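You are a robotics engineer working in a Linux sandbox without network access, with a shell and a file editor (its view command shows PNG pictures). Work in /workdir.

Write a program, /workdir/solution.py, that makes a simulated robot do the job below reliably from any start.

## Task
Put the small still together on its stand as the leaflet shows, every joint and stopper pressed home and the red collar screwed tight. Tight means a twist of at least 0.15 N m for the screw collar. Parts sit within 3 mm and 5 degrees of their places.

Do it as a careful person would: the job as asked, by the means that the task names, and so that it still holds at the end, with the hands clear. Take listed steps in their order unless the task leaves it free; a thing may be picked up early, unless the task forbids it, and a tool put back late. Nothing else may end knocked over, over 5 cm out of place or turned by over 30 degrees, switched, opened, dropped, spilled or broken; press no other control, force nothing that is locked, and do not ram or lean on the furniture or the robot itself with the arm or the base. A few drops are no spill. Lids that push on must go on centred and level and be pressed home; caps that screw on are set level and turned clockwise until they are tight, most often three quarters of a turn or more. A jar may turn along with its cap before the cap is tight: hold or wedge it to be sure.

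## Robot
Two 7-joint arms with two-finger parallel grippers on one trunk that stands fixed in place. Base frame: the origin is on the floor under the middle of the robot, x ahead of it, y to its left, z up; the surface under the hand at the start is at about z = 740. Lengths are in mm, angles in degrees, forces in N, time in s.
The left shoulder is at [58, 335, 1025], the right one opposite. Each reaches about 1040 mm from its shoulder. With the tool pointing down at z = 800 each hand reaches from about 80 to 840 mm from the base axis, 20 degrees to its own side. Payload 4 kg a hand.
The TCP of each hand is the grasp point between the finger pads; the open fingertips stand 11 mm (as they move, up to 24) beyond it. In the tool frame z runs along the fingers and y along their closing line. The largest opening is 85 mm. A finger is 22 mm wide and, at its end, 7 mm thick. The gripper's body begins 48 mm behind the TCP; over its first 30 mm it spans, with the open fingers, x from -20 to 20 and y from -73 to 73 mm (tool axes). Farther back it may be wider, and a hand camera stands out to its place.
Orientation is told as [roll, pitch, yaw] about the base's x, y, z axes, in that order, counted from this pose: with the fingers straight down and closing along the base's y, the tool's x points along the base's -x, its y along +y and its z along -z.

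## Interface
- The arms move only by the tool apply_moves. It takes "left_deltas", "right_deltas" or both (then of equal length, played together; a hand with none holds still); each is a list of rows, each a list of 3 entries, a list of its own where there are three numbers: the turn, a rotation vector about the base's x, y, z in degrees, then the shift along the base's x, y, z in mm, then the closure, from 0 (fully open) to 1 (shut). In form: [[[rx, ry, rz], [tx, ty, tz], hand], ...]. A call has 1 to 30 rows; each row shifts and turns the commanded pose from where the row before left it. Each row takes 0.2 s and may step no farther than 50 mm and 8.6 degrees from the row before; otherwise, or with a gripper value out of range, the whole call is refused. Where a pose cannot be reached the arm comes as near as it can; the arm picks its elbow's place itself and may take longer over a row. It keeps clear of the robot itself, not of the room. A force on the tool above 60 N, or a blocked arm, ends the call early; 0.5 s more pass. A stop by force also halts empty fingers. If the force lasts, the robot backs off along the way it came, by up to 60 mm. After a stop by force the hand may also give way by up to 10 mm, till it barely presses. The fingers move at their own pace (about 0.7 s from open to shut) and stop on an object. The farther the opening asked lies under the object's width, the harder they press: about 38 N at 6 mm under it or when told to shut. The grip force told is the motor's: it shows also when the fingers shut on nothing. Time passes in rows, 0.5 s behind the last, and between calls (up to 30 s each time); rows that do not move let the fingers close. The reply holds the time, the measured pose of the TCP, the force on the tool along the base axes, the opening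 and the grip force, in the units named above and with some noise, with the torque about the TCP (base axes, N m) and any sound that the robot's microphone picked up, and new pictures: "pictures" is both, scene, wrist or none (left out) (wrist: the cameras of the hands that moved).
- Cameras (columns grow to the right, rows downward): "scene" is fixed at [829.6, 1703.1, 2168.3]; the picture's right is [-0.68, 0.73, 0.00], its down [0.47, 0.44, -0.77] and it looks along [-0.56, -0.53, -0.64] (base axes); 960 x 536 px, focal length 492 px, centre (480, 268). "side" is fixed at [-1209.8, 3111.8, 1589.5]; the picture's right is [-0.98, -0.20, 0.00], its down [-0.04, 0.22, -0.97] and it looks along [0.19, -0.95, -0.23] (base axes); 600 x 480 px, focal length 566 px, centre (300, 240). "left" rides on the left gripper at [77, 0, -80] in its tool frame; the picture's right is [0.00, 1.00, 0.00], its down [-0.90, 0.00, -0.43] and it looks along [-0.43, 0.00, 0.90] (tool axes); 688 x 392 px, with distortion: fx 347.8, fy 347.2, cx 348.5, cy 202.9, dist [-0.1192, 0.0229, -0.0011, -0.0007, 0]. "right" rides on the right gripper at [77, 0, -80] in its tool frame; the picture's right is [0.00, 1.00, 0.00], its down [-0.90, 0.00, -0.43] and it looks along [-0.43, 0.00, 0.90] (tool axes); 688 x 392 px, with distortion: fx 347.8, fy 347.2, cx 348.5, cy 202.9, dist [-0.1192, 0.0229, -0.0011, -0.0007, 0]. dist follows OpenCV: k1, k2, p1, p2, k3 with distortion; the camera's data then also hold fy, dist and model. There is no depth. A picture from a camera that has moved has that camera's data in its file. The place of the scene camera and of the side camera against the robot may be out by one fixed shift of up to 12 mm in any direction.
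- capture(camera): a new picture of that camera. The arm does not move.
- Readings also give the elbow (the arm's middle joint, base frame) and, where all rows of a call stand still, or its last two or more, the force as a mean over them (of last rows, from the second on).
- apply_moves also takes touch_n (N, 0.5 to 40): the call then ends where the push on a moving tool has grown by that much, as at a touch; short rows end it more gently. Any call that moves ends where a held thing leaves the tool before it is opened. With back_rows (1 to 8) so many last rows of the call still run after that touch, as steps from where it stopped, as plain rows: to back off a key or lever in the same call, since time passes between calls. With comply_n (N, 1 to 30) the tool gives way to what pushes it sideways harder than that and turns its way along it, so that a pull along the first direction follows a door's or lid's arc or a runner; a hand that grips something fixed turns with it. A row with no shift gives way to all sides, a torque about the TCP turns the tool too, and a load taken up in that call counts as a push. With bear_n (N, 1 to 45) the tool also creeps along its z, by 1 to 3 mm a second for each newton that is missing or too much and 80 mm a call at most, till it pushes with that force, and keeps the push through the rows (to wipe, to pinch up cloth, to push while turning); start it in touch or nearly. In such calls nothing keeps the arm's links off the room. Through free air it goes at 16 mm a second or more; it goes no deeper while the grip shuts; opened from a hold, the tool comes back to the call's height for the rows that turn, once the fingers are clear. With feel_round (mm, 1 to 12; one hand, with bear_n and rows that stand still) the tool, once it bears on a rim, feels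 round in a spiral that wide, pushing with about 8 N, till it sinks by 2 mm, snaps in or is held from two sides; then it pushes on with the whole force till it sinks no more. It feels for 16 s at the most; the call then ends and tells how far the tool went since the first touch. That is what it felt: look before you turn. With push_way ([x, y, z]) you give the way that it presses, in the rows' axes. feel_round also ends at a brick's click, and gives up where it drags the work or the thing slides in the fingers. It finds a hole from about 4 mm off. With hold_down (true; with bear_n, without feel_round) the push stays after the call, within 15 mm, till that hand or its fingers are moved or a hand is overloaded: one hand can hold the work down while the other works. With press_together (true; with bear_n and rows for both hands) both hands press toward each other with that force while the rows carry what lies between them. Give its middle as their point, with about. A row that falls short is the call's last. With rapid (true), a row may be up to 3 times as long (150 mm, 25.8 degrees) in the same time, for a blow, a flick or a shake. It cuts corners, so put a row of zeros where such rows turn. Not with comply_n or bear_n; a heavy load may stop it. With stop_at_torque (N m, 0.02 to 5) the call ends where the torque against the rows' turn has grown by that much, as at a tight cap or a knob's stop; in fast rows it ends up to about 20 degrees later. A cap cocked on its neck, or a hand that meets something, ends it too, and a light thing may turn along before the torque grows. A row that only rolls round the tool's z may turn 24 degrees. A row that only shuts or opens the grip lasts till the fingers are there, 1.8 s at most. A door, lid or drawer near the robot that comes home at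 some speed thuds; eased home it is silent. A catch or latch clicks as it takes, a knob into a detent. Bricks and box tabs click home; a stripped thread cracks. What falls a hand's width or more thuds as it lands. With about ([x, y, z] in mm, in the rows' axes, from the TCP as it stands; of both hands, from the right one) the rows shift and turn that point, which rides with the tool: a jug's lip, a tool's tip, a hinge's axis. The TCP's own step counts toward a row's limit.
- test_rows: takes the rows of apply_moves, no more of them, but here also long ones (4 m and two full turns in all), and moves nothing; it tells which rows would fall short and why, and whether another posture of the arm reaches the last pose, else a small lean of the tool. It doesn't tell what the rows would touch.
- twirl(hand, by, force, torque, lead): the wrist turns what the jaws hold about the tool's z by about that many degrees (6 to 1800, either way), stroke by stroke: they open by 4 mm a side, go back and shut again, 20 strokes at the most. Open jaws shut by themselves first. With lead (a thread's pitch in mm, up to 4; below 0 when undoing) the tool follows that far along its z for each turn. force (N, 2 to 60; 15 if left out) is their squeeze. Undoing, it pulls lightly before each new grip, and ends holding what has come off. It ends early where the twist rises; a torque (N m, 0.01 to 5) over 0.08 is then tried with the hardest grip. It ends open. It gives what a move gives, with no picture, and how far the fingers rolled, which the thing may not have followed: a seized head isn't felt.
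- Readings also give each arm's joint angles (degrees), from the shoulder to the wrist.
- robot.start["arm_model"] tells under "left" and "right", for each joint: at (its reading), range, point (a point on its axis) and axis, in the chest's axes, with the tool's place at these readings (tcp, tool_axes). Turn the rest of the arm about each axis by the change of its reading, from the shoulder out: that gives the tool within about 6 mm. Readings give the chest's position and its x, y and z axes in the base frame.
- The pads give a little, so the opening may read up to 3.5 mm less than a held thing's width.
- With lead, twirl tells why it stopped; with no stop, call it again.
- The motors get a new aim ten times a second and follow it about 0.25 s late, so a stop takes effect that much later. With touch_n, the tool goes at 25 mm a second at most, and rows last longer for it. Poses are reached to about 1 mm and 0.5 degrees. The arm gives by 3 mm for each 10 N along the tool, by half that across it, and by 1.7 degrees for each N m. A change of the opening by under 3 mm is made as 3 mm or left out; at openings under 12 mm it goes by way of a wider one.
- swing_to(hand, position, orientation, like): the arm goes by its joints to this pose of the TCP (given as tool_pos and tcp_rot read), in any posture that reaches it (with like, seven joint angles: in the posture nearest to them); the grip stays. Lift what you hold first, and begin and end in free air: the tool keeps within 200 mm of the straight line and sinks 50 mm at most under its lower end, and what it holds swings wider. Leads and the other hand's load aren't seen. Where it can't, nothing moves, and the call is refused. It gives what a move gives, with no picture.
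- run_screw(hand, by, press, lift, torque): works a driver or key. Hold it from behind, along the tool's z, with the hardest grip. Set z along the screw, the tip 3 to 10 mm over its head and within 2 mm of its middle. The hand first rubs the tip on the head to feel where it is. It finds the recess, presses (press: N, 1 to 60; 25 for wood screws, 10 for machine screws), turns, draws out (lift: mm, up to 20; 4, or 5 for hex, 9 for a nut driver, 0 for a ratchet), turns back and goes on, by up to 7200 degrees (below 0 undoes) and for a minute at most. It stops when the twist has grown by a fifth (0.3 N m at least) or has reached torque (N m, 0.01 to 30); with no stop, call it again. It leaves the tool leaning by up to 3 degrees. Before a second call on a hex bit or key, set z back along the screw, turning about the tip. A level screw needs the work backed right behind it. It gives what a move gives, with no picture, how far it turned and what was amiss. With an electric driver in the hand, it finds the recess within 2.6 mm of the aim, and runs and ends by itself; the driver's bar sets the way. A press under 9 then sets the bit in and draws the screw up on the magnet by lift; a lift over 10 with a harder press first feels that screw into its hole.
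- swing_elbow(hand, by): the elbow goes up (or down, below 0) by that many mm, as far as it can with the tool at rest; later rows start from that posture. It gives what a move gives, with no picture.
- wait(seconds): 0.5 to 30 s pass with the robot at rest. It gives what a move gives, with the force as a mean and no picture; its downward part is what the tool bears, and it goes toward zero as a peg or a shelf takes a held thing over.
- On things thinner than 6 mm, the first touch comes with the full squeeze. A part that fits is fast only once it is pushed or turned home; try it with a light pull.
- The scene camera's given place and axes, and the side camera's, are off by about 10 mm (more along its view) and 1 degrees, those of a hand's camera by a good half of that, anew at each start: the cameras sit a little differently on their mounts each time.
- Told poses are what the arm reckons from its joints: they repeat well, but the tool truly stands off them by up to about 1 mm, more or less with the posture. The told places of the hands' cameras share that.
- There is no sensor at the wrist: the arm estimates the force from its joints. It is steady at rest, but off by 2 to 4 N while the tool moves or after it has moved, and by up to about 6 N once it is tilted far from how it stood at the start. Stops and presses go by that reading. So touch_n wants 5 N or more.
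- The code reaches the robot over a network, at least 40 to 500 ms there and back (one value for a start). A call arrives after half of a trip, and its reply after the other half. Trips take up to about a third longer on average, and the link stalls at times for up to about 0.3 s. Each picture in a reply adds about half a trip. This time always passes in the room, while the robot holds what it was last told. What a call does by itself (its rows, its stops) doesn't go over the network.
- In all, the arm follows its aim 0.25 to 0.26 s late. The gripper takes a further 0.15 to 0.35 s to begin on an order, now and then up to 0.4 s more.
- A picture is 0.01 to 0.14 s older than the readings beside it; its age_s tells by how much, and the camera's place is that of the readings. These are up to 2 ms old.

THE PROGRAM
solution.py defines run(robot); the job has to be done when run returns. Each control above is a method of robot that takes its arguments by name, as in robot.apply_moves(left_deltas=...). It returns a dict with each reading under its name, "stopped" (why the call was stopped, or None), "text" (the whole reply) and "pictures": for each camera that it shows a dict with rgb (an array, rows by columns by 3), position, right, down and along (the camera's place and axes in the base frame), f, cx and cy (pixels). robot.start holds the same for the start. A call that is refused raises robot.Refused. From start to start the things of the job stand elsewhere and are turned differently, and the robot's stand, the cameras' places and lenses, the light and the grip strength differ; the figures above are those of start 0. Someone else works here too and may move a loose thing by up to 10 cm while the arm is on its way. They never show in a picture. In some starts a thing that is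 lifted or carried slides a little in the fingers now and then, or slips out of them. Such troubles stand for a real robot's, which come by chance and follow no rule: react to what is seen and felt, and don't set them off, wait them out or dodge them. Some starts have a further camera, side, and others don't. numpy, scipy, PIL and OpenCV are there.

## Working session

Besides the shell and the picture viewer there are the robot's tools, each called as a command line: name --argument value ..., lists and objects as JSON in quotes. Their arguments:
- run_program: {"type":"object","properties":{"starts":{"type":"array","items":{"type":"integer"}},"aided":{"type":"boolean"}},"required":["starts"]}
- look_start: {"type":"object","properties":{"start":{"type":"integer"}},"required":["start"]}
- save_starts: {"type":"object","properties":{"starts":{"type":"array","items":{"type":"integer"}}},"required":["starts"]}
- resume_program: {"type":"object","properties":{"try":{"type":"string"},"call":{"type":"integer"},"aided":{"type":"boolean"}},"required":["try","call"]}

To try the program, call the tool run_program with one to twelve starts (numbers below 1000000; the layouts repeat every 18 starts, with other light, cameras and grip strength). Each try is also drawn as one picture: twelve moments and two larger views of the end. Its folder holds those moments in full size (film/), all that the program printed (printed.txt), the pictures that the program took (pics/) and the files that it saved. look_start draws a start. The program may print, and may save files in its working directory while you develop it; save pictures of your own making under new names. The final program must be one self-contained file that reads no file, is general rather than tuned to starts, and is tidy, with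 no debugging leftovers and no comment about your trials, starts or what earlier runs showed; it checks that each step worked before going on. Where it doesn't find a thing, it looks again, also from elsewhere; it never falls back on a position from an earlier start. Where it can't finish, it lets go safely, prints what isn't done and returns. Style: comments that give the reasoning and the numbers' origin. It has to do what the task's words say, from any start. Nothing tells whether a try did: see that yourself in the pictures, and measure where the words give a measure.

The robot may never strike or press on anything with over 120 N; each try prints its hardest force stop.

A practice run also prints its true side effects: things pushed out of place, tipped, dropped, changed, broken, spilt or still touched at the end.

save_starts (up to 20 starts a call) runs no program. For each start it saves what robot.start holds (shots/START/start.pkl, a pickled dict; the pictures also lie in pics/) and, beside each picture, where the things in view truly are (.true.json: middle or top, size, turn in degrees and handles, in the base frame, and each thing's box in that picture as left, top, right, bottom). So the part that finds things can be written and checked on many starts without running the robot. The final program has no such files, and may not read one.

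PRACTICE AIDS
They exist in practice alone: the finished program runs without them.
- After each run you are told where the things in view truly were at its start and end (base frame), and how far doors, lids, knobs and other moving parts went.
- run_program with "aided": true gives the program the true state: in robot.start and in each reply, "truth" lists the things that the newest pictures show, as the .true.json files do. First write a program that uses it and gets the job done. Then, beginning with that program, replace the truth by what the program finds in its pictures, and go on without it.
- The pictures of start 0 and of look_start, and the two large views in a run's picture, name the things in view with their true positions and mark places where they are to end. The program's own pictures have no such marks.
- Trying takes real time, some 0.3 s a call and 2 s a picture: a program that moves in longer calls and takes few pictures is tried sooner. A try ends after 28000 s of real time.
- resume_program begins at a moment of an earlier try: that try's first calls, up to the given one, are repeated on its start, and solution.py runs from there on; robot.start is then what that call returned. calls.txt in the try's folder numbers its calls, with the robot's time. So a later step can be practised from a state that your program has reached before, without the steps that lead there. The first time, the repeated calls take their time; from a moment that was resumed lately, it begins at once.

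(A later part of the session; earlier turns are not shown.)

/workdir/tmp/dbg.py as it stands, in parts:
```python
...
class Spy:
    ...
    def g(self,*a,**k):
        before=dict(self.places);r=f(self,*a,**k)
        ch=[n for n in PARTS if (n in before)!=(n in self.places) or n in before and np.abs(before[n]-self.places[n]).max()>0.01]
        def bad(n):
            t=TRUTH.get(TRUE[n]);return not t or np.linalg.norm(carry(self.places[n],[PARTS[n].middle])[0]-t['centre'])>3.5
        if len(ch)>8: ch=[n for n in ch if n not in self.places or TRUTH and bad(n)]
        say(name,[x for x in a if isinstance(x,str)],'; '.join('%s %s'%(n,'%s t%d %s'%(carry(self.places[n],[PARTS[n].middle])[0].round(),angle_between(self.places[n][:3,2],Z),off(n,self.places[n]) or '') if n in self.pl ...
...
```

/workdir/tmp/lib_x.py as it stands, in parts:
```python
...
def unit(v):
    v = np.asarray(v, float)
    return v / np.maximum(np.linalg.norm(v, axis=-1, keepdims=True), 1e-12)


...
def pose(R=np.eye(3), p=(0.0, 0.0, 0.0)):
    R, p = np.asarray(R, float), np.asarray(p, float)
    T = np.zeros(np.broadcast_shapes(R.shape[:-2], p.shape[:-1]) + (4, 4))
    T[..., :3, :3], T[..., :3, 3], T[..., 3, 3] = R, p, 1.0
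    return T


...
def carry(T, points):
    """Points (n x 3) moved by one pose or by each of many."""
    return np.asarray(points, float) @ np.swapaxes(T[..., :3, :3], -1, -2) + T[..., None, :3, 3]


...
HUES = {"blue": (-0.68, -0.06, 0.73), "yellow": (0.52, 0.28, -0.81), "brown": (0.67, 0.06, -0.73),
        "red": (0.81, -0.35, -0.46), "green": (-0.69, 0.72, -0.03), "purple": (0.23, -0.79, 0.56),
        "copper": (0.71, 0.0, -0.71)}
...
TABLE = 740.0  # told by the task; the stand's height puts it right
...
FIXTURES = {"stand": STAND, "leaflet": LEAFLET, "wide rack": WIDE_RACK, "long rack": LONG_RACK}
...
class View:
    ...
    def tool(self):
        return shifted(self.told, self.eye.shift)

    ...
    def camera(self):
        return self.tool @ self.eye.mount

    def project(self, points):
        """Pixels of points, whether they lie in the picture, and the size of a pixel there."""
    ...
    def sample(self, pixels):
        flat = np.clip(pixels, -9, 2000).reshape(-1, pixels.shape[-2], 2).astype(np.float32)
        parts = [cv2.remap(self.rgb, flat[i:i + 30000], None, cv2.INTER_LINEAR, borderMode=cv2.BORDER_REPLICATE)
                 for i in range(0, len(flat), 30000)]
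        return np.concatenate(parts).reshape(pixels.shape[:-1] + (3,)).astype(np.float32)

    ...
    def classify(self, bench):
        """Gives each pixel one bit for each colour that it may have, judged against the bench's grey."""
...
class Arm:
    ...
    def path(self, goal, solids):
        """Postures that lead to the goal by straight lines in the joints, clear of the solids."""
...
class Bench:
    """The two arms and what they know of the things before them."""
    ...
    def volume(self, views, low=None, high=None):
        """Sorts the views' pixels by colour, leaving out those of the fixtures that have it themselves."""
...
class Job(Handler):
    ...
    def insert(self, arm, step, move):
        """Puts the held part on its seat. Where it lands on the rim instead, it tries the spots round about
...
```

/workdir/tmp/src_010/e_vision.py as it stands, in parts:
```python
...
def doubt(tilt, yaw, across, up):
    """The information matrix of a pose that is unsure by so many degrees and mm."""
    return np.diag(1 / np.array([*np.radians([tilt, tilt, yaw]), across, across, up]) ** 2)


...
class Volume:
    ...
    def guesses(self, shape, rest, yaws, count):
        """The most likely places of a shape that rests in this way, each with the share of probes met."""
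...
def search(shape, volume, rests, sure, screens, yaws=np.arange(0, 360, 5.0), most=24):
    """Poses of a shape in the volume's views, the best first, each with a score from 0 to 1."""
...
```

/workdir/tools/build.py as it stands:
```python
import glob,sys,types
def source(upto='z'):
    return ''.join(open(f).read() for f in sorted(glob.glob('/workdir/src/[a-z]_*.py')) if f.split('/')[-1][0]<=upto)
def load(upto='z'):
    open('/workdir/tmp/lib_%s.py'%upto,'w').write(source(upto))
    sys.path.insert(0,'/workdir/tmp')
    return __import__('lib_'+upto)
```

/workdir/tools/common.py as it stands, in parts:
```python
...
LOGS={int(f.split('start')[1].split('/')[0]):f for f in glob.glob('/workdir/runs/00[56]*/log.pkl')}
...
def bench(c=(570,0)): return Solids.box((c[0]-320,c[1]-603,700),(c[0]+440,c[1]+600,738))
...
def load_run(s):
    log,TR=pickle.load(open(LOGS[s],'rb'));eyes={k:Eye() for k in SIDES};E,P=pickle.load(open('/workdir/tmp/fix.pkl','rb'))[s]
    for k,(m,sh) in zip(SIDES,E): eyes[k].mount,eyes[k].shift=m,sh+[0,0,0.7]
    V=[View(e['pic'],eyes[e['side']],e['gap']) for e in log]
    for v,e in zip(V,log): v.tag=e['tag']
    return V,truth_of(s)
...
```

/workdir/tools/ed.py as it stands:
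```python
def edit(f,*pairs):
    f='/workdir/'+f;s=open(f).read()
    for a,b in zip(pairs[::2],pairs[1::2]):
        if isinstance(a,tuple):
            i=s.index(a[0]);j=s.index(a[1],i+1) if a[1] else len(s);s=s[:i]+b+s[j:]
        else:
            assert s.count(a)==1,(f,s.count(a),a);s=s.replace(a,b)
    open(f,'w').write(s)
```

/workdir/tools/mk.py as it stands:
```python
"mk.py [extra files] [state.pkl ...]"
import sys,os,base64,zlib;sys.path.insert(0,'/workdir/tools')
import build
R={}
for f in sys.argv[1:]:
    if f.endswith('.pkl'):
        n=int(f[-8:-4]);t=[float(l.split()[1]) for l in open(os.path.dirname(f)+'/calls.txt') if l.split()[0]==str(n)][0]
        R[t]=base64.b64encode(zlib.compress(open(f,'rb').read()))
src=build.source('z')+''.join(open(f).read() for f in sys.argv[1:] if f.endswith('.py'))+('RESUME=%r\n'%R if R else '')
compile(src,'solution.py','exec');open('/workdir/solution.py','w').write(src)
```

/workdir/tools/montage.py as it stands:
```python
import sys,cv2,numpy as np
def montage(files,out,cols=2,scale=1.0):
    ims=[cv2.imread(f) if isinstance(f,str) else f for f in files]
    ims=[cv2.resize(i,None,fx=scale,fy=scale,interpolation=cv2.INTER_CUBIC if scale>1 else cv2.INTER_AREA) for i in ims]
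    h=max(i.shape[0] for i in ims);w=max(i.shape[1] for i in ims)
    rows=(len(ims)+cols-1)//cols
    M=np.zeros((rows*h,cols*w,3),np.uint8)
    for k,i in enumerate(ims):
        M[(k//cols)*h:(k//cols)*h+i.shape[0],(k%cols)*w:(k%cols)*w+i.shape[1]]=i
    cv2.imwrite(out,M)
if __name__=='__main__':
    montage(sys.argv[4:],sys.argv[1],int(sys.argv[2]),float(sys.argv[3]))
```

```bash
cd /workdir && cat src/e_vision.py
```

```text
# ---------------------------------------------------------------- seeing

class View:
    """One picture of a hand's camera. eye is the object that knows how that camera truly sits."""

    def __init__(self, picture, eye, gap):
        self.rgb, self.eye, self.gap = np.ascontiguousarray(picture["rgb"]), eye, gap
        self.lens = [picture["f"], picture["fy"], picture["cx"], picture["cy"], *picture["dist"]]
        self.told = pose(frame(picture["along"], picture["right"]), picture["position"]) @ inverse(CAMERA)
        self.grey, self.other_arm = eye.grey, Solids()

    @property
    def tool(self):
        return shifted(self.told, self.eye.shift)

    @property
    def camera(self):
        return self.tool @ self.eye.mount

    def project(self, points):
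        """Pixels of points, whether they lie in the picture, and the size of a pixel there."""
        fx, fy, cx, cy, k1, k2, p1, p2, _ = self.lens
        C = self.camera
        x, y, depth = np.moveaxis((points - C[:3, 3]) @ C[:3, :3], -1, 0)
        x, y = x / np.maximum(depth, 1), y / np.maximum(depth, 1)
        r2 = x * x + y * y
        bulge = 1 + k1 * r2 + k2 * r2 * r2
        u = cx + fx * (x * bulge + 2 * p1 * x * y + p2 * (r2 + 2 * x * x))
        v = cy + fy * (y * bulge + 2 * p2 * x * y + p1 * (r2 + 2 * y * y))
        rows, columns = self.rgb.shape[:2]
        inside = (depth > 30) & (r2 < 2.2) & (u > 3) & (v > 3) & (u < columns - 4) & (v < rows - 4)
        return np.stack([u, v], -1), inside, depth / fx

    def sample(self, pixels):
        flat = np.clip(pixels, -9, 2000).reshape(-1, pixels.shape[-2], 2).astype(np.float32)
        parts = [cv2.remap(self.rgb, flat[i:i + 30000], None, cv2.INTER_LINEAR, borderMode=cv2.BORDER_REPLICATE)
                 for i in range(0, len(flat), 30000)]
        return np.concatenate(parts).reshape(pixels.shape[:-1] + (3,)).astype(np.float32)

    def cover(self, solids):
        """The mask of the pixels that these solids cover."""
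        fx, fy, cx, cy, *dist = self.lens
        rows, columns = self.rgb.shape[:2]
        pixels = np.dstack(np.meshgrid(np.arange(1.5, columns, 4), np.arange(1.5, rows, 4)))
        rays = cv2.undistortPoints(pixels.reshape(-1, 1, 2), np.array([[fx, 0, cx], [0, fy, cy], [0, 0, 1]]), np.array(dist))
        ends = carry(self.camera, 2000 * np.pad(rays[:, 0], ((0, 0), (0, 1)), constant_values=1))
        hit = solids.cross(self.camera[:3, 3], ends, grow=1.5).reshape(pixels.shape[:2])
        return cv2.resize(hit.astype(np.float32), (columns, rows)) > 0.2

    def classify(self, bench):
        """Gives each pixel one bit for each colour that it may have, judged against the bench's grey."""
        self.blind = self.cover(hand_solids(self.gap).at(self.tool))
        on_bench = self.cover(bench) & ~self.blind
        light = np.log(cv2.GaussianBlur(self.rgb, (0, 0), 0.8).astype(np.float32) + 10)
        seen = light[::4, ::4][on_bench[::4, ::4]]
        if len(seen) > 500:
            # The table is the most common colour there and is darker than the things that cover it.
            self.eye.grey = np.median(seen[seen.sum(1) <= np.percentile(seen.sum(1), 70)], 0)
        self.grey = self.eye.grey
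        light -= self.grey.astype(np.float32)
        bright = light.mean(-1)
        hue = light - bright[..., None]
        strength = np.linalg.norm(hue, axis=-1)
        # Sheen and shadows change the table's brightness slowly, so that is followed from place to place.
        small, plain, around = bright[::4, ::4], ((strength < 0.15) & on_bench)[::4, ::4], 0.0
        for _ in range(6):
            weight = (plain & (np.abs(small - around) < 0.15)).astype(np.float32)
            around = cv2.GaussianBlur(weight * small, (0, 0), 5) / (cv2.GaussianBlur(weight, (0, 0), 5) + 0.02)
        bright -= cv2.resize(around, bright.shape[::-1])
        tests = [hue @ unit(v).astype(np.float32) > np.maximum(0.97 * strength, 0.65 if name == "copper" else 0.25)
                 for name, v in HUES.items()]
        tests += [(bright > 0.17) & (strength < 0.25), (bright < -0.25) & (strength < 0.3)]
        self.classes = sum(test.astype(np.uint16) << bit for bit, test in enumerate(tests))
        self.unknown = np.where(on_bench, 0, 0xFFFF).astype(np.uint16)


class Eye:
    """How a hand's camera truly sits on the tool, and how far that arm stands off its told places."""

    def __init__(self):
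        self.mount, self.shift, self.grey = CAMERA.copy(), np.zeros(3), np.log([110.0, 115.0, 125.0])


MIX = np.array(list(MIXES.values()), np.float32)


def find_edges(shape, T, view, reach, screens=None):
    """Looks for the edges of a shape at each of the poses T within reach pixels of where they should be.
    Gives for each edge point its place, its way out, how far out the edge was found, that finding's
    weight, and whether the point can be seen at all."""
    eye = view.camera[:3, 3]
    points, ways, shows, colours, groups = shape.outline(carry(inverse(T), [eye])[:, 0])
    points, ways = points @ np.swapaxes(T[:, :3, :3], 1, 2) + T[:, None, :3, 3], ways @ np.swapaxes(T[:, :3, :3], 1, 2)
    pixels, inside, size = view.project(points)
    shows &= inside
    if screens is not None:
        shows[shows] = ~screens.cross(points[shows], eye, grow=1.0)
    offset, weight = np.zeros((2,) + shows.shape)
    if shows.any():
        step = view.project(points[shows] + size[shows, None] * ways[shows])[0] - pixels[shows]
        line = view.sample(pixels[shows][:, None] + np.arange(-reach - 2, reach + 3)[:, None] * step[:, None])
        # Dividing by the line's own mean takes out the exposure and the colour cast.
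        colours = np.broadcast_to(colours, shows.shape)[shows]
        glare = np.log(line[:, -2:].mean(1) + 10).mean(1) > view.grey.mean() + 0.5
        line = np.einsum("nsc,nc->ns", line, MIX[colours] / (line.mean(1) + 15))
        fall = line[:, :-2] - line[:, 2:]
        # Before the white stand or leaflet, frosted glass may as well be the darker side of its edge.
        either = glare & (colours == COLOURS.index("white")) & bool(shape.rods)
        fall[either] = np.abs(fall[either])
        peak = (fall[:, 1:-1] >= fall[:, :-2]) & (fall[:, 1:-1] >= fall[:, 2:])
        nearness = np.exp(-0.5 * (np.arange(-reach, reach + 1) / (0.5 + 0.6 * reach)) ** 2)
        best = np.argmax(peak * np.minimum(fall[:, 1:-1], 0.6 + 0.1 * fall[:, 1:-1]) * nearness, 1)
        rows = np.arange(len(best))
        a, b, c = (fall[rows, best + k] for k in range(3))
        offset[shows] = (best - reach + np.clip((c - a) / np.maximum(2 * (2 * b - a - c), 1e-3), -0.5, 0.5)) * size[shows]
        weight[shows] = peak[rows, best] * np.clip((b - 0.08) / 0.2, 0, 1)
    return Edges(points, ways, offset, weight, shows, size, groups)


@dataclass
class Edges:
    points: np.ndarray
    ways: np.ndarray
    offset: np.ndarray
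    weight: np.ndarray
    shows: np.ndarray
    size: np.ndarray
    groups: np.ndarray

    def agreement(self, within):
        """The weights, lowered where an edge lies more than so many pixels off."""
        return self.weight / (1 + (self.offset / (within * self.size)) ** 2) ** 2

    def slopes(self, about):
        """How each offset changes with a turn (in radians) about that point and with a shift."""
        return np.concatenate([np.cross(self.points - about[..., None, :], self.ways), self.ways], -1)


def nudged(T, step, about):
    R = turn(np.degrees(step[..., :3]))
    return pose(R, step[..., 3:] + about - np.einsum("...ij,...j->...i", R, about)) @ T


def twist(T, T0, point):
    """The turn (in radians) from T0 to T and the shift of a point that rides with them."""
    R = T[..., :3, :3] @ np.swapaxes(T0[..., :3, :3], -1, -2)
    return np.concatenate([np.radians(turn_of(R)), (carry(T, [point]) - carry(T0, [point]))[..., 0, :]], -1)


def doubt(tilt, yaw, across, up):
    """The information matrix of a pose that is unsure by so many degrees and mm."""
    return np.diag(1 / np.array([*np.radians([tilt, tilt, yaw]), across, across, up]) ** 2)


def fit(shape, T, views, sure, screens=None, reaches=(6, 4, 3, 2, 2)):
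    """Moves each of the poses T till the shape's edges lie on those of the pictures; sure is the
    information on the poses given. Returns the poses, and for each and each group of edges the count
    of points that agree and of those that could be seen."""
    T0, T = T, T.copy()
    hands = [Solids.union([hand_solids(v.gap).at(v.tool), v.other_arm, screens or Solids()]) for v in views]
    for i, reach in enumerate((*reaches, 1)):
        middle = carry(T, [shape.middle])[:, 0]
        A = np.broadcast_to(sure, (len(T), 6, 6)).copy()
        b = -np.einsum("nij,nj->ni", A, twist(T, T0, shape.middle))
        agree, seen = np.zeros((2, len(T), shape.groups))
        for view, hand in zip(views, hands):
            near = view.project(carry(T, shape.solids.T[:, :3, 3]))[1].any(1)
            if near.any():
                e = find_edges(shape, T[near], view, reach, hand)
                J, w = e.slopes(middle[near]), e.agreement(0.5 + 0.5 * reach) / e.size ** 2
                A[near] += np.swapaxes(J * w[..., None], 1, 2) @ J
                b[near] += np.einsum("npi,np->ni", J, w * e.offset)
                member = np.eye(shape.groups)[e.groups]
                agree[near] += e.agreement(2.0) @ member
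                seen[near] += e.shows @ member
        if i == len(reaches):
            return T, agree, seen
        # The small damping keeps ways that no edge tells about, such as a round part's roll, from drifting.
        T = nudged(T, np.linalg.solve(A + doubt(10, 10, 5, 5), b[..., None])[..., 0], middle)


def best_fit(shape, T, views, sure, screens, tries=np.eye(4)[None]):
    """The best of the fits that start from T, moved by each of the tries, and its share of edges found."""
    found, agree, seen = fit(shape, T @ tries, views, sure, screens, (7, 5, 4, 3, 2, 2))
    score = agree.sum(1) / (seen.sum(1) + 6)
    # Of two fits that are about as good, the one nearer to T is taken.
    best = np.argmax(score - np.abs(carry(found, shape.marks) - carry(T, shape.marks)).max((1, 2)) / 200)
    return found[best], score[best]


class Volume:
    """How well the pictures agree, cell by cell above the table, that a colour is there."""
    CELL = 4.0

    def __init__(self, views, low, high):
        self.views, self.low, self.layers = views, np.array(low, float), {}
        self.grid = np.stack(np.meshgrid(*(np.arange(a, b, self.CELL) for a, b in zip(low, high)), indexing="ij"), -1)

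    def layer(self, colour, height):
        """The score of each cell in the layer with that number, from 0 to 1."""
        if colour.startswith("not "):
            return 1 - self.layer(colour[4:], height)
        if height not in self.layers:
            points = np.dstack([self.grid, np.full(self.grid.shape[:2], height * self.CELL)])
            self.layers[height] = bits = []
            for view in self.views:
                pixels, inside, _ = view.project(points)
                u, v = np.round(pixels[inside]).astype(int).T
                bits.append((inside, view.classes[v, u] & ~view.unknown[v, u], ~view.unknown[v, u]))
        if (colour, height) not in self.layers:
            yes, known = np.zeros((2,) + self.grid.shape[:2], np.float32)
            for inside, classes, told in self.layers[height]:
                yes[inside] += classes >> COLOURS.index(colour) & 1
                known[inside] += told >> COLOURS.index(colour) & 1
            self.layers[colour, height] = cv2.GaussianBlur((yes + 0.1) / (known + 0.3), (3, 3), 0.6)
        return self.layers[colour, height]

    def guesses(self, shape, rest, yaws, count):
        """The most likely places of a shape that rests in this way, each with the share of probes met."""
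        local, turned = np.array([p for p, _ in shape.probes], float), spin(yaws) @ rest
        heights = np.round(carry(rest, local)[:, 2] / self.CELL).astype(int)
        layers = [self.layer(colour, h) for (_, colour), h in zip(shape.probes, heights)]
        wanted = np.array([colour in COLOURS for _, colour in shape.probes])
        scores, poses = [], []
        # Three probes take turns to lead, since the place of one may be hidden.
        for lead in np.flatnonzero(wanted)[np.unique(np.linspace(0, wanted.sum() - 8, 3).astype(int) // 4 * 4)]:
            cells, first = np.argwhere(layers[lead] > 0.45), carry(turned, local[[lead]]) * (1, 1, 0)
            met = np.zeros((2, len(cells), len(yaws)), np.float32)
            for k, offset in enumerate(np.round((carry(turned, local) - first)[..., :2] / self.CELL).swapaxes(0, 1)):
                i, j = np.moveaxis(np.clip(cells[:, None] + offset.astype(int), 0, np.array(layers[k].shape) - 1), -1, 0)
                met[int(wanted[k])] += layers[k][i, j] / np.sum(wanted == wanted[k])
            cell, yaw = np.unravel_index(np.argsort(-met[0] * met[1], axis=None)[:1500], met[0].shape)
            scores.append(met.prod(0)[cell, yaw])
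            poses.append(shifted(turned[yaw], np.pad(self.low + cells[cell] * self.CELL, ((0, 0), (0, 1))) - first[yaw, 0]))
        T = np.concatenate(poses)
        marks, score, found = carry(T, shape.marks), np.concatenate(scores), []
        while len(found) < count and score.max(initial=0) > 0.2:
            k = np.argmax(score)
            found.append((score[k], T[k]))
            score = score * (np.linalg.norm(marks - marks[k], axis=-1).max(-1) > 9)
        return found


def calibrate(views, things, reaches=(8, 6, 4, 3, 2, 2, 2)):
    """Fits both cameras' mounts, both arms' shifts and the poses of these things (pairs of shape and
    pose) to all views at once. The hand's own fingers tell where its camera sits, the things seen from
    several places how it is turned. Returns the poses."""
    eyes = list({id(v.eye): v.eye for v in views}.values())
    poses = [T for _, T in things]
    count = 9 * len(eyes) + 6 * len(things)
    for reach in reaches:
        A, b = np.zeros((count, count)), np.zeros(count)
        for view in views:
            k, R, place = 9 * eyes.index(view.eye), view.tool[:3, :3], view.camera[:3, 3]
            hand = hand_solids(view.gap).at(view.tool)
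            for i, (shape, T) in enumerate([(finger_shape(view.gap), view.tool), *zip((s for s, _ in things), poses)]):
                e = find_edges(shape, T[None], view, reach, hand if i else None)
                J = np.zeros((e.offset.shape[1], count))
                J[:, k:k + 6] = -(e.slopes(place[None])[0].reshape(-1, 2, 3) @ R).reshape(-1, 6)
                if i:
                    J[:, k + 6:k + 9] = -e.ways[0]
                    J[:, 9 * len(eyes) + 6 * i - 6:][:, :6] = e.slopes(T[None, :3, 3])[0]
                w = (e.agreement(0.5 + 0.5 * reach) / e.size ** 2)[0]
                A, b = A + (J.T * w) @ J, b + (J.T * w) @ e.offset[0]
        for n, eye in enumerate(eyes):
            # The task gives about 6 mm and 0.6 degrees for a mount and 1 mm for an arm.
            k = 9 * n
            A[k:k + 9, k:k + 9] += block_diag(doubt(0.6, 0.6, 6, 6), np.eye(3) * 2)
            b[k:k + 9] -= np.concatenate([doubt(0.6, 0.6, 6, 6) @ twist(eye.mount, CAMERA, (0, 0, 0)), 2 * eye.shift])
        for n, T in enumerate(poses):
            k = 9 * len(eyes) + 6 * n
            A[k:k + 6, k:k + 6] += doubt(0.02, 5, 10, 10)
            b[k:k + 3] -= doubt(0.02, 5, 10, 10)[:3, :3] @ np.cross(Z, T[:3, 2])
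        step = np.linalg.solve(A, b)
        for n, eye in enumerate(eyes):
            eye.mount = nudged(eye.mount, step[9 * n:9 * n + 6], eye.mount[:3, 3])
            eye.shift = eye.shift + step[9 * n + 6:9 * n + 9]
        poses = [nudged(T, s, T[:3, 3]) for T, s in zip(poses, step[9 * len(eyes):].reshape(-1, 6))]
    return poses


def rough_mount(view):
    """A first guess at the camera's place from the open fingers: the shift that puts most of their
    edges on edges of the picture, out of all within 12 mm."""
    shape = finger_shape(view.gap)
    shifts = np.array(list(itertools.product(np.arange(-12, 12.1, 2.0), repeat=3)))
    e = find_edges(shape, view.tool @ pose(p=-shifts), view, 4)
    view.eye.mount = shifted(view.eye.mount, shifts[np.argmax(e.agreement(6).sum(1))])


def resting(name, tilt, roll, floor):
    """The pose in which a part, rolled about its z and then tilted, touches a level floor."""
    R = turn([0, tilt, 0]) @ turn([0, 0, roll])
    return pose(R, (0, 0, floor - (PARTS[name].hull @ R.T)[:, 2].min()))


def usual_rests(name, table):
    """The ways in which a part stands or lies by itself, on the table or in its rack."""
    rests = [resting(name, *way, table) for way in [(0, 0), *RESTS.get(name, [] if name in SQUAT else [(90, 0)])]]
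    return rests + ([pose(p=(0, 0, table + IN_RACK[name]))] if name in IN_RACK else [])


def odd_rests(name, table):
    """All other ways, in steps that the edge fit can bridge: leaning, or up on something."""
    rolls = np.arange(0, 360, 30.0) if name in BRANCHED else [0.0]
    return [resting(name, tilt, roll, table + up)
            for tilt in np.arange(0, 181, 15.0) for roll in (rolls if 0 < tilt < 180 else [0.0]) for up in (0, 8, 16, 24)]


def colour_match(shape, T, views):
    """For each pose, the share of its probes that show their colour in the views."""
    points = carry(T, [p for p, colour in shape.probes if colour in COLOURS])
    bits = np.array([COLOURS.index(colour) for _, colour in shape.probes if colour in COLOURS])
    yes, known = np.zeros((2, len(T)))
    for view in views:
        pixels, inside, _ = view.project(points)
        u, v = np.moveaxis(np.round(pixels * inside[..., None]).astype(int), -1, 0)
        inside &= ~view.blind[v, u]
        yes += (inside * (view.classes[v, u] >> bits & 1)).sum(1)
        known += inside.sum(1)
    return yes / (known + 1)


def search(shape, volume, rests, sure, screens, yaws=np.arange(0, 360, 5.0), most=24):
    """Poses of a shape in the volume's views, the best first, each with a score from 0 to 1."""
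    guesses = sorted((g for rest in rests for g in volume.guesses(shape, rest, yaws, 6)), key=lambda g: -g[0])
    if not guesses:
        return []
    T0 = np.array([T for _, T in guesses[:most]])
    T, agree, seen = fit(shape, T0, volume.views, sure, screens)
    # A fit that had to leave its rest by far has taken another thing for this one.
    strain = np.einsum("ni,ij,nj->n", *(lambda t: (t, sure, t))(twist(T, T0, shape.middle)))
    score = np.exp(np.log((agree + 1) / (seen + 6)).mean(1)) * np.sqrt(colour_match(shape, T, volume.views)) / (1 + strain / 60)
    return [(score[i], T[i]) for i in np.argsort(-score)]


def core(name, T):
    """Points along the middle lines of a part's pieces."""
    return carry(T, [r.a + t * (r.b - r.a) for r in PARTS[name].rods for t in (0.2, 0.5, 0.8)])


def share_out(candidates, taken):
    """Picks for each part its best pose that doesn't run through what is taken. The frosted joints of
    all glass parts look alike, so parts that explain more of them come first."""
    chosen = {}
    for score, name, T in sorted(candidates, key=lambda c: -c[0] * (1 + 0.3 * PARTS[c[1]].groups)):
        if name not in chosen and taken.distance(core(name, T)).min() > -2:
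            chosen[name] = score, T
            taken = Solids.union([taken, PARTS[name].solids.at(T)])
    return chosen
```

```bash
cd /workdir && ls -d runs/*start10; cat tools/common.py | sed -n 1,70p; grep -n "HUES\|MIXES\|COLOURS =" -A3 src/c_shapes.py | head -30
```

```text
runs/006_start10
import os
os.environ['OPENBLAS_NUM_THREADS']='1';os.environ['OMP_NUM_THREADS']='1'
import sys,pickle,glob,time
sys.path.insert(0,'/workdir/tools')
import build
globals().update({k:v for k,v in vars(build.load(os.environ.get('UPTO','z'))).items() if not k.startswith('__')})
from montage import montage
np.set_printoptions(precision=2,suppress=True,linewidth=190)
LOGS={int(f.split('start')[1].split('/')[0]):f for f in glob.glob('/workdir/runs/00[56]*/log.pkl')}
def overlay(view,items,scale=2,reach=2,box=None,gain=1.0):
    im=np.clip(cv2.resize(view.rgb[...,::-1],None,fx=scale,fy=scale,interpolation=cv2.INTER_CUBIC)*gain,0,255).astype(np.uint8)
    for shape,T in items:
        e=find_edges(shape,T[None],view,reach)
        uv=view.project(e.points[0])[0];a=e.agreement(1.5)[0]
        for p,s,w in zip(uv,e.shows[0],a):
            if s: cv2.circle(im,tuple(np.round(((p+0.5)*scale-0.5)*16).astype(int)),16,(0,255,0) if w>0.5 else (0,0,255),-1,cv2.LINE_AA,4)
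    if box is not None:
        c,half,size=box;uv,_,px=view.project(np.array(c,float));h=half/px*scale;uv=(uv+0.5)*scale-0.5;s=size/(2*h)
        im=cv2.warpAffine(im,np.array([[s,0,size/2-s*uv[0]],[0,s,size/2-s*uv[1]]]),(size,size),flags=cv2.INTER_LINEAR)
    return im
def bench(c=(570,0)): return Solids.box((c[0]-320,c[1]-603,700),(c[0]+440,c[1]+600,738))
TRUE={"heating block":"heating block","cork mat":"cork mat","flask":"boiling flask","cooling block":"cooling block","column":"fractionating column","receiver":"graduated receiver","gauze":"copper gauze roll","adaptor":"vent adaptor","sleeve":"lagging sleeve","condenser":"coil condenser","drying tube":"drying tube","bridge":"still bridge","plug":"vent plug","bush":"sealing bush","stopper":"joint stopper","collar":"screw collar","thermometer":"stem thermometer"}
def truth_of(s):
    import json
    T={}
    for f in glob.glob(f'/workdir/shots/{s}/pics/*.true.json'):
        for t in json.load(open(f))['things']: T[t['name']]=t
    if s in LOGS: T.update(pickle.load(open(LOGS[s],'rb'))[1])
    return T
def load_run(s):
    log,TR=pickle.load(open(LOGS[s],'rb'));eyes={k:Eye() for k in SIDES};E,P=pickle.load(open('/workdir/tmp/fix.pkl','rb'))[s]
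    for k,(m,sh) in zip(SIDES,E): eyes[k].mount,eyes[k].shift=m,sh+[0,0,0.7]
    V=[View(e['pic'],eyes[e['side']],e['gap']) for e in log]
    for v,e in zip(V,log): v.tag=e['tag']
    return V,truth_of(s)
def load_view(f,eyes={}):
    d=pickle.load(open(f,'rb'));v=View.__new__(View);e=eyes.setdefault((os.path.dirname(f),d['side']),Eye());e.mount,e.shift=d['mount'],d['shift']
    v.rgb,v.lens,v.told,v.gap,v.eye,v.grey,v.d=cv2.imdecode(d['jpg'],1),d['lens'],d['told'],d['gap'],e,d.get('grey',e.grey),d;v.other_arm=Solids();return v
def views_of(run,*calls):
    run=glob.glob('/workdir/runs/'+run+'*')[0] if not os.path.isdir('/workdir/runs/'+run) else '/workdir/runs/'+run
    fs=sorted(glob.glob(run+'/v*.pkl'));num=np.array([int(f[-8:-4]) for f in fs])
    out=[]
    for c in calls:
        c,n=c if isinstance(c,tuple) else (c,1)
        out+=[load_view(f) for f in np.array(fs)[num<=c][-n:]]
    return out
65:HUES = {"blue": (-0.68, -0.06, 0.73), "yellow": (0.52, 0.28, -0.81), "brown": (0.67, 0.06, -0.73),
66-        "red": (0.81, -0.35, -0.46), "green": (-0.69, 0.72, -0.03), "purple": (0.23, -0.79, 0.56),
67-        "copper": (0.71, 0.0, -0.71)}
68:COLOURS = [*HUES, "white", "black"]
69-# The mix of the three channels in which the edge of such a colour falls off most clearly.
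70:MIXES = {**HUES, "copper": (0.3, -0.2, -0.9), "brown": (0.9, 0.1, -0.7), "white": (0.58, 0.58, 0.58), "black": (-0.58, -0.58, -0.58)}
71-
72-
73-# An edge shows where it is part of the outline, or wherever its face is seen, or in both cases.
```

```bash
cd /workdir && cat > tmp/brown.py <<'E'
import sys;sys.path.insert(0,'/workdir/tools')
from common import *
P=pickle.load(open('/workdir/tmp/poses2.pkl','rb'));ims=[]
for s in sorted(LOGS):
    V,TR=load_run(s);F=dict(P[s]);out=[]
    for v in V:
        if v.tool[2,2]>-0.8 or v.camera[2,3]<1100: continue
        v.classify(bench(F['stand'][:2,3]))
        for nm in ('long rack','wide rack'):
            if F.get(nm) is None: continue
            pts=carry(F[nm],[(x,y,26) for x in (-20,20) for y in (-120,-75,-25,25,75,120)]);uv,ins,_=v.project(pts)
            ins&=~v.blind[np.clip(uv[:,1].astype(int),0,391),np.clip(uv[:,0].astype(int),0,687)]
            if ins.sum()<6: continue
            c=np.median(v.sample(uv[ins][None])[0],0);l=np.log(c+10)-v.grey;h=l-l.mean();st=np.linalg.norm(h)
            out.append((st,h@unit(HUES['brown'])/st,c))
    o=min(out,key=lambda o:o[0]);print(s,len(out),'strength min %.2f med %.2f cos min %.3f med %.3f'%(o[0],np.median([o[0] for o in out]),min(o[1] for o in out),np.median([o[1] for o in out])),o[2],np.exp(V[-1].eye.grey)-10)
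E
timeout 500 python tmp/brown.py
```

```text
0 20 strength min 0.33 med 0.43 cos min 0.999 med 0.999 [224.5 191.  161. ] [73. 82. 94.]
1 20 strength min 0.32 med 0.41 cos min 0.995 med 0.999 [218.5 183.5 143. ] [98. 97. 99.]
2 22 strength min 0.33 med 0.42 cos min 0.997 med 0.999 [223.5 174.  125.5] [93. 94. 92.]
3 17 strength min 0.28 med 0.41 cos min 0.993 med 0.999 [230.  186.  135.5] [99. 96. 94.]
4 22 strength min 0.33 med 0.44 cos min 0.997 med 0.999 [213.5 180.  139. ] [86. 91. 95.]
5 15 strength min 0.31 med 0.42 cos min 0.995 med 0.998 [195.  166.  129.5] [68. 70. 69.]
6 17 strength min 0.31 med 0.42 cos min 0.993 med 0.999 [215. 168. 139.] [89. 88. 90.]
7 17 strength min 0.33 med 0.43 cos min 0.998 med 1.000 [251. 218. 180.] [82. 86. 95.]
8 19 strength min 0.33 med 0.44 cos min 0.998 med 0.999 [198.5 157.5 129. ] [85. 84. 88.]
9 17 strength min 0.27 med 0.40 cos min 0.996 med 0.999 [245.5 201.5 156.5] [92. 93. 99.]
10 19 strength min 0.19 med 0.34 cos min 0.955 med 0.998 [254.  241.5 188.5] [112. 109. 107.]
11 19 strength min 0.23 med 0.42 cos min 0.997 med 0.999 [199. 176. 137.] [84. 91. 96.]
12 16 strength min 0.26 med 0.39 cos min 0.994 med 0.999 [234.  197.5 148. ] [ 98. 101. 102.]
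13 18 strength min 0.21 med 0.36 cos min 0.982 med 0.994 [240.  225.5 197. ] [118. 123. 137.]
```

```bash
cd /workdir && PYTHONPATH=tools python - <<'E'
from ed import edit
edit('src/e_vision.py','''        tests = [hue @ unit(v).astype(np.float32) > np.maximum(0.97 * strength, 0.65 if name == "copper" else 0.25)
                 for name, v in HUES.items()]
''','''        # Where one channel is over-exposed, a colour comes out paler and less true.
        pale = (self.rgb.max(-1) > 240) & (self.rgb.min(-1) < 225)
        least = np.maximum(np.where(pale, 0.92, 0.97) * strength, np.where(pale, 0.16, 0.23))
        tests = [hue @ unit(v).astype(np.float32) > np.maximum(least, 0.65 * (name == "copper")) for name, v in HUES.items()]
''')
E
cat > tmp/rack.py <<'E'
import sys;sys.path.insert(0,'/workdir/tools')
from common import *
P=pickle.load(open('/workdir/tmp/poses2.pkl','rb'))
for s in (10,13,11):
    V,TR=load_run(s);F=dict(P[s]);V=[v for v in V if v.tool[2,2]<-0.8 and v.camera[2,3]>1100 and v.gap>80][-12:]
    b=Bench.__new__(Bench);b.places={'stand':F['stand']};b.fitted=[];vol=b.volume(V)
    for name in ('leaflet','wide rack','long rack'):
        f=search(FIXTURES[name],vol,[pose(p=(0,0,TABLE+4.5*(name=='leaflet')))],doubt(0.02,5,10,3),None,np.arange(-20,21,2.0))
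        print(s,len(V),name,[round(x[0],2) for x in f[:3]],f[0][1][:3,3] if f else None,F[name][:3,3] if F.get(name) is not None else None,[round(float(g[0]),2) for g in vol.guesses(FIXTURES[name],pose(p=(0,0,TABLE)),np.arange(-20,21,2.0),2)])
        b.places[name]=f[0][1];vol=b.volume(V)
E
timeout 500 python tmp/rack.py
```

```text
10 12 leaflet [np.float64(0.73), np.float64(0.72), np.float64(0.24)] [767.82  11.99 743.36] [767.78  12.01 743.24] [0.84, 0.63]
10 12 wide rack [np.float64(0.86), np.float64(0.86), np.float64(0.86)] [ 623.72 -274.43  740.19] [ 623.76 -274.35  740.37] [0.8, 0.7]
10 12 long rack [np.float64(0.7), np.float64(0.68), np.float64(0.68)] [713.25 281.25 739.88] [714. 281. 740.] [0.54, 0.54]
13 12 leaflet [np.float64(0.73), np.float64(0.73), np.float64(0.21)] [766.45 -86.73 743.55] [766.65 -86.37 742.86] [0.8, 0.71]
13 12 wide rack [np.float64(0.85), np.float64(0.84), np.float64(0.83)] [ 658.22 -381.53  740.08] [ 658.19 -381.32  740.19] [0.85, 0.74]
13 12 long rack [np.float64(0.72), np.float64(0.72), np.float64(0.26)] [653.38 202.9  740.08] [653.42 203.1  740.14] [0.69, 0.67]
11 12 leaflet [np.float64(0.6), np.float64(0.59), np.float64(0.23)] [816.21 -55.57 743.88] [815.93 -55.   741.03] [0.74, 0.66]
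11 12 wide rack [np.float64(0.88), np.float64(0.87), np.float64(0.26)] [ 727.56 -340.2   739.93] [ 727.57 -340.17  740.  ] [0.78, 0.69]
11 12 long rack [np.float64(0.77), np.float64(0.76), np.float64(0.76)] [718.69 229.87 739.65] [718.74 229.92 739.85] [0.68, 0.64]
```

```bash
cd /workdir && python tools/mk.py tmp/dbg.py && cp -r src tmp/src_015
```

```text
(no output)
```

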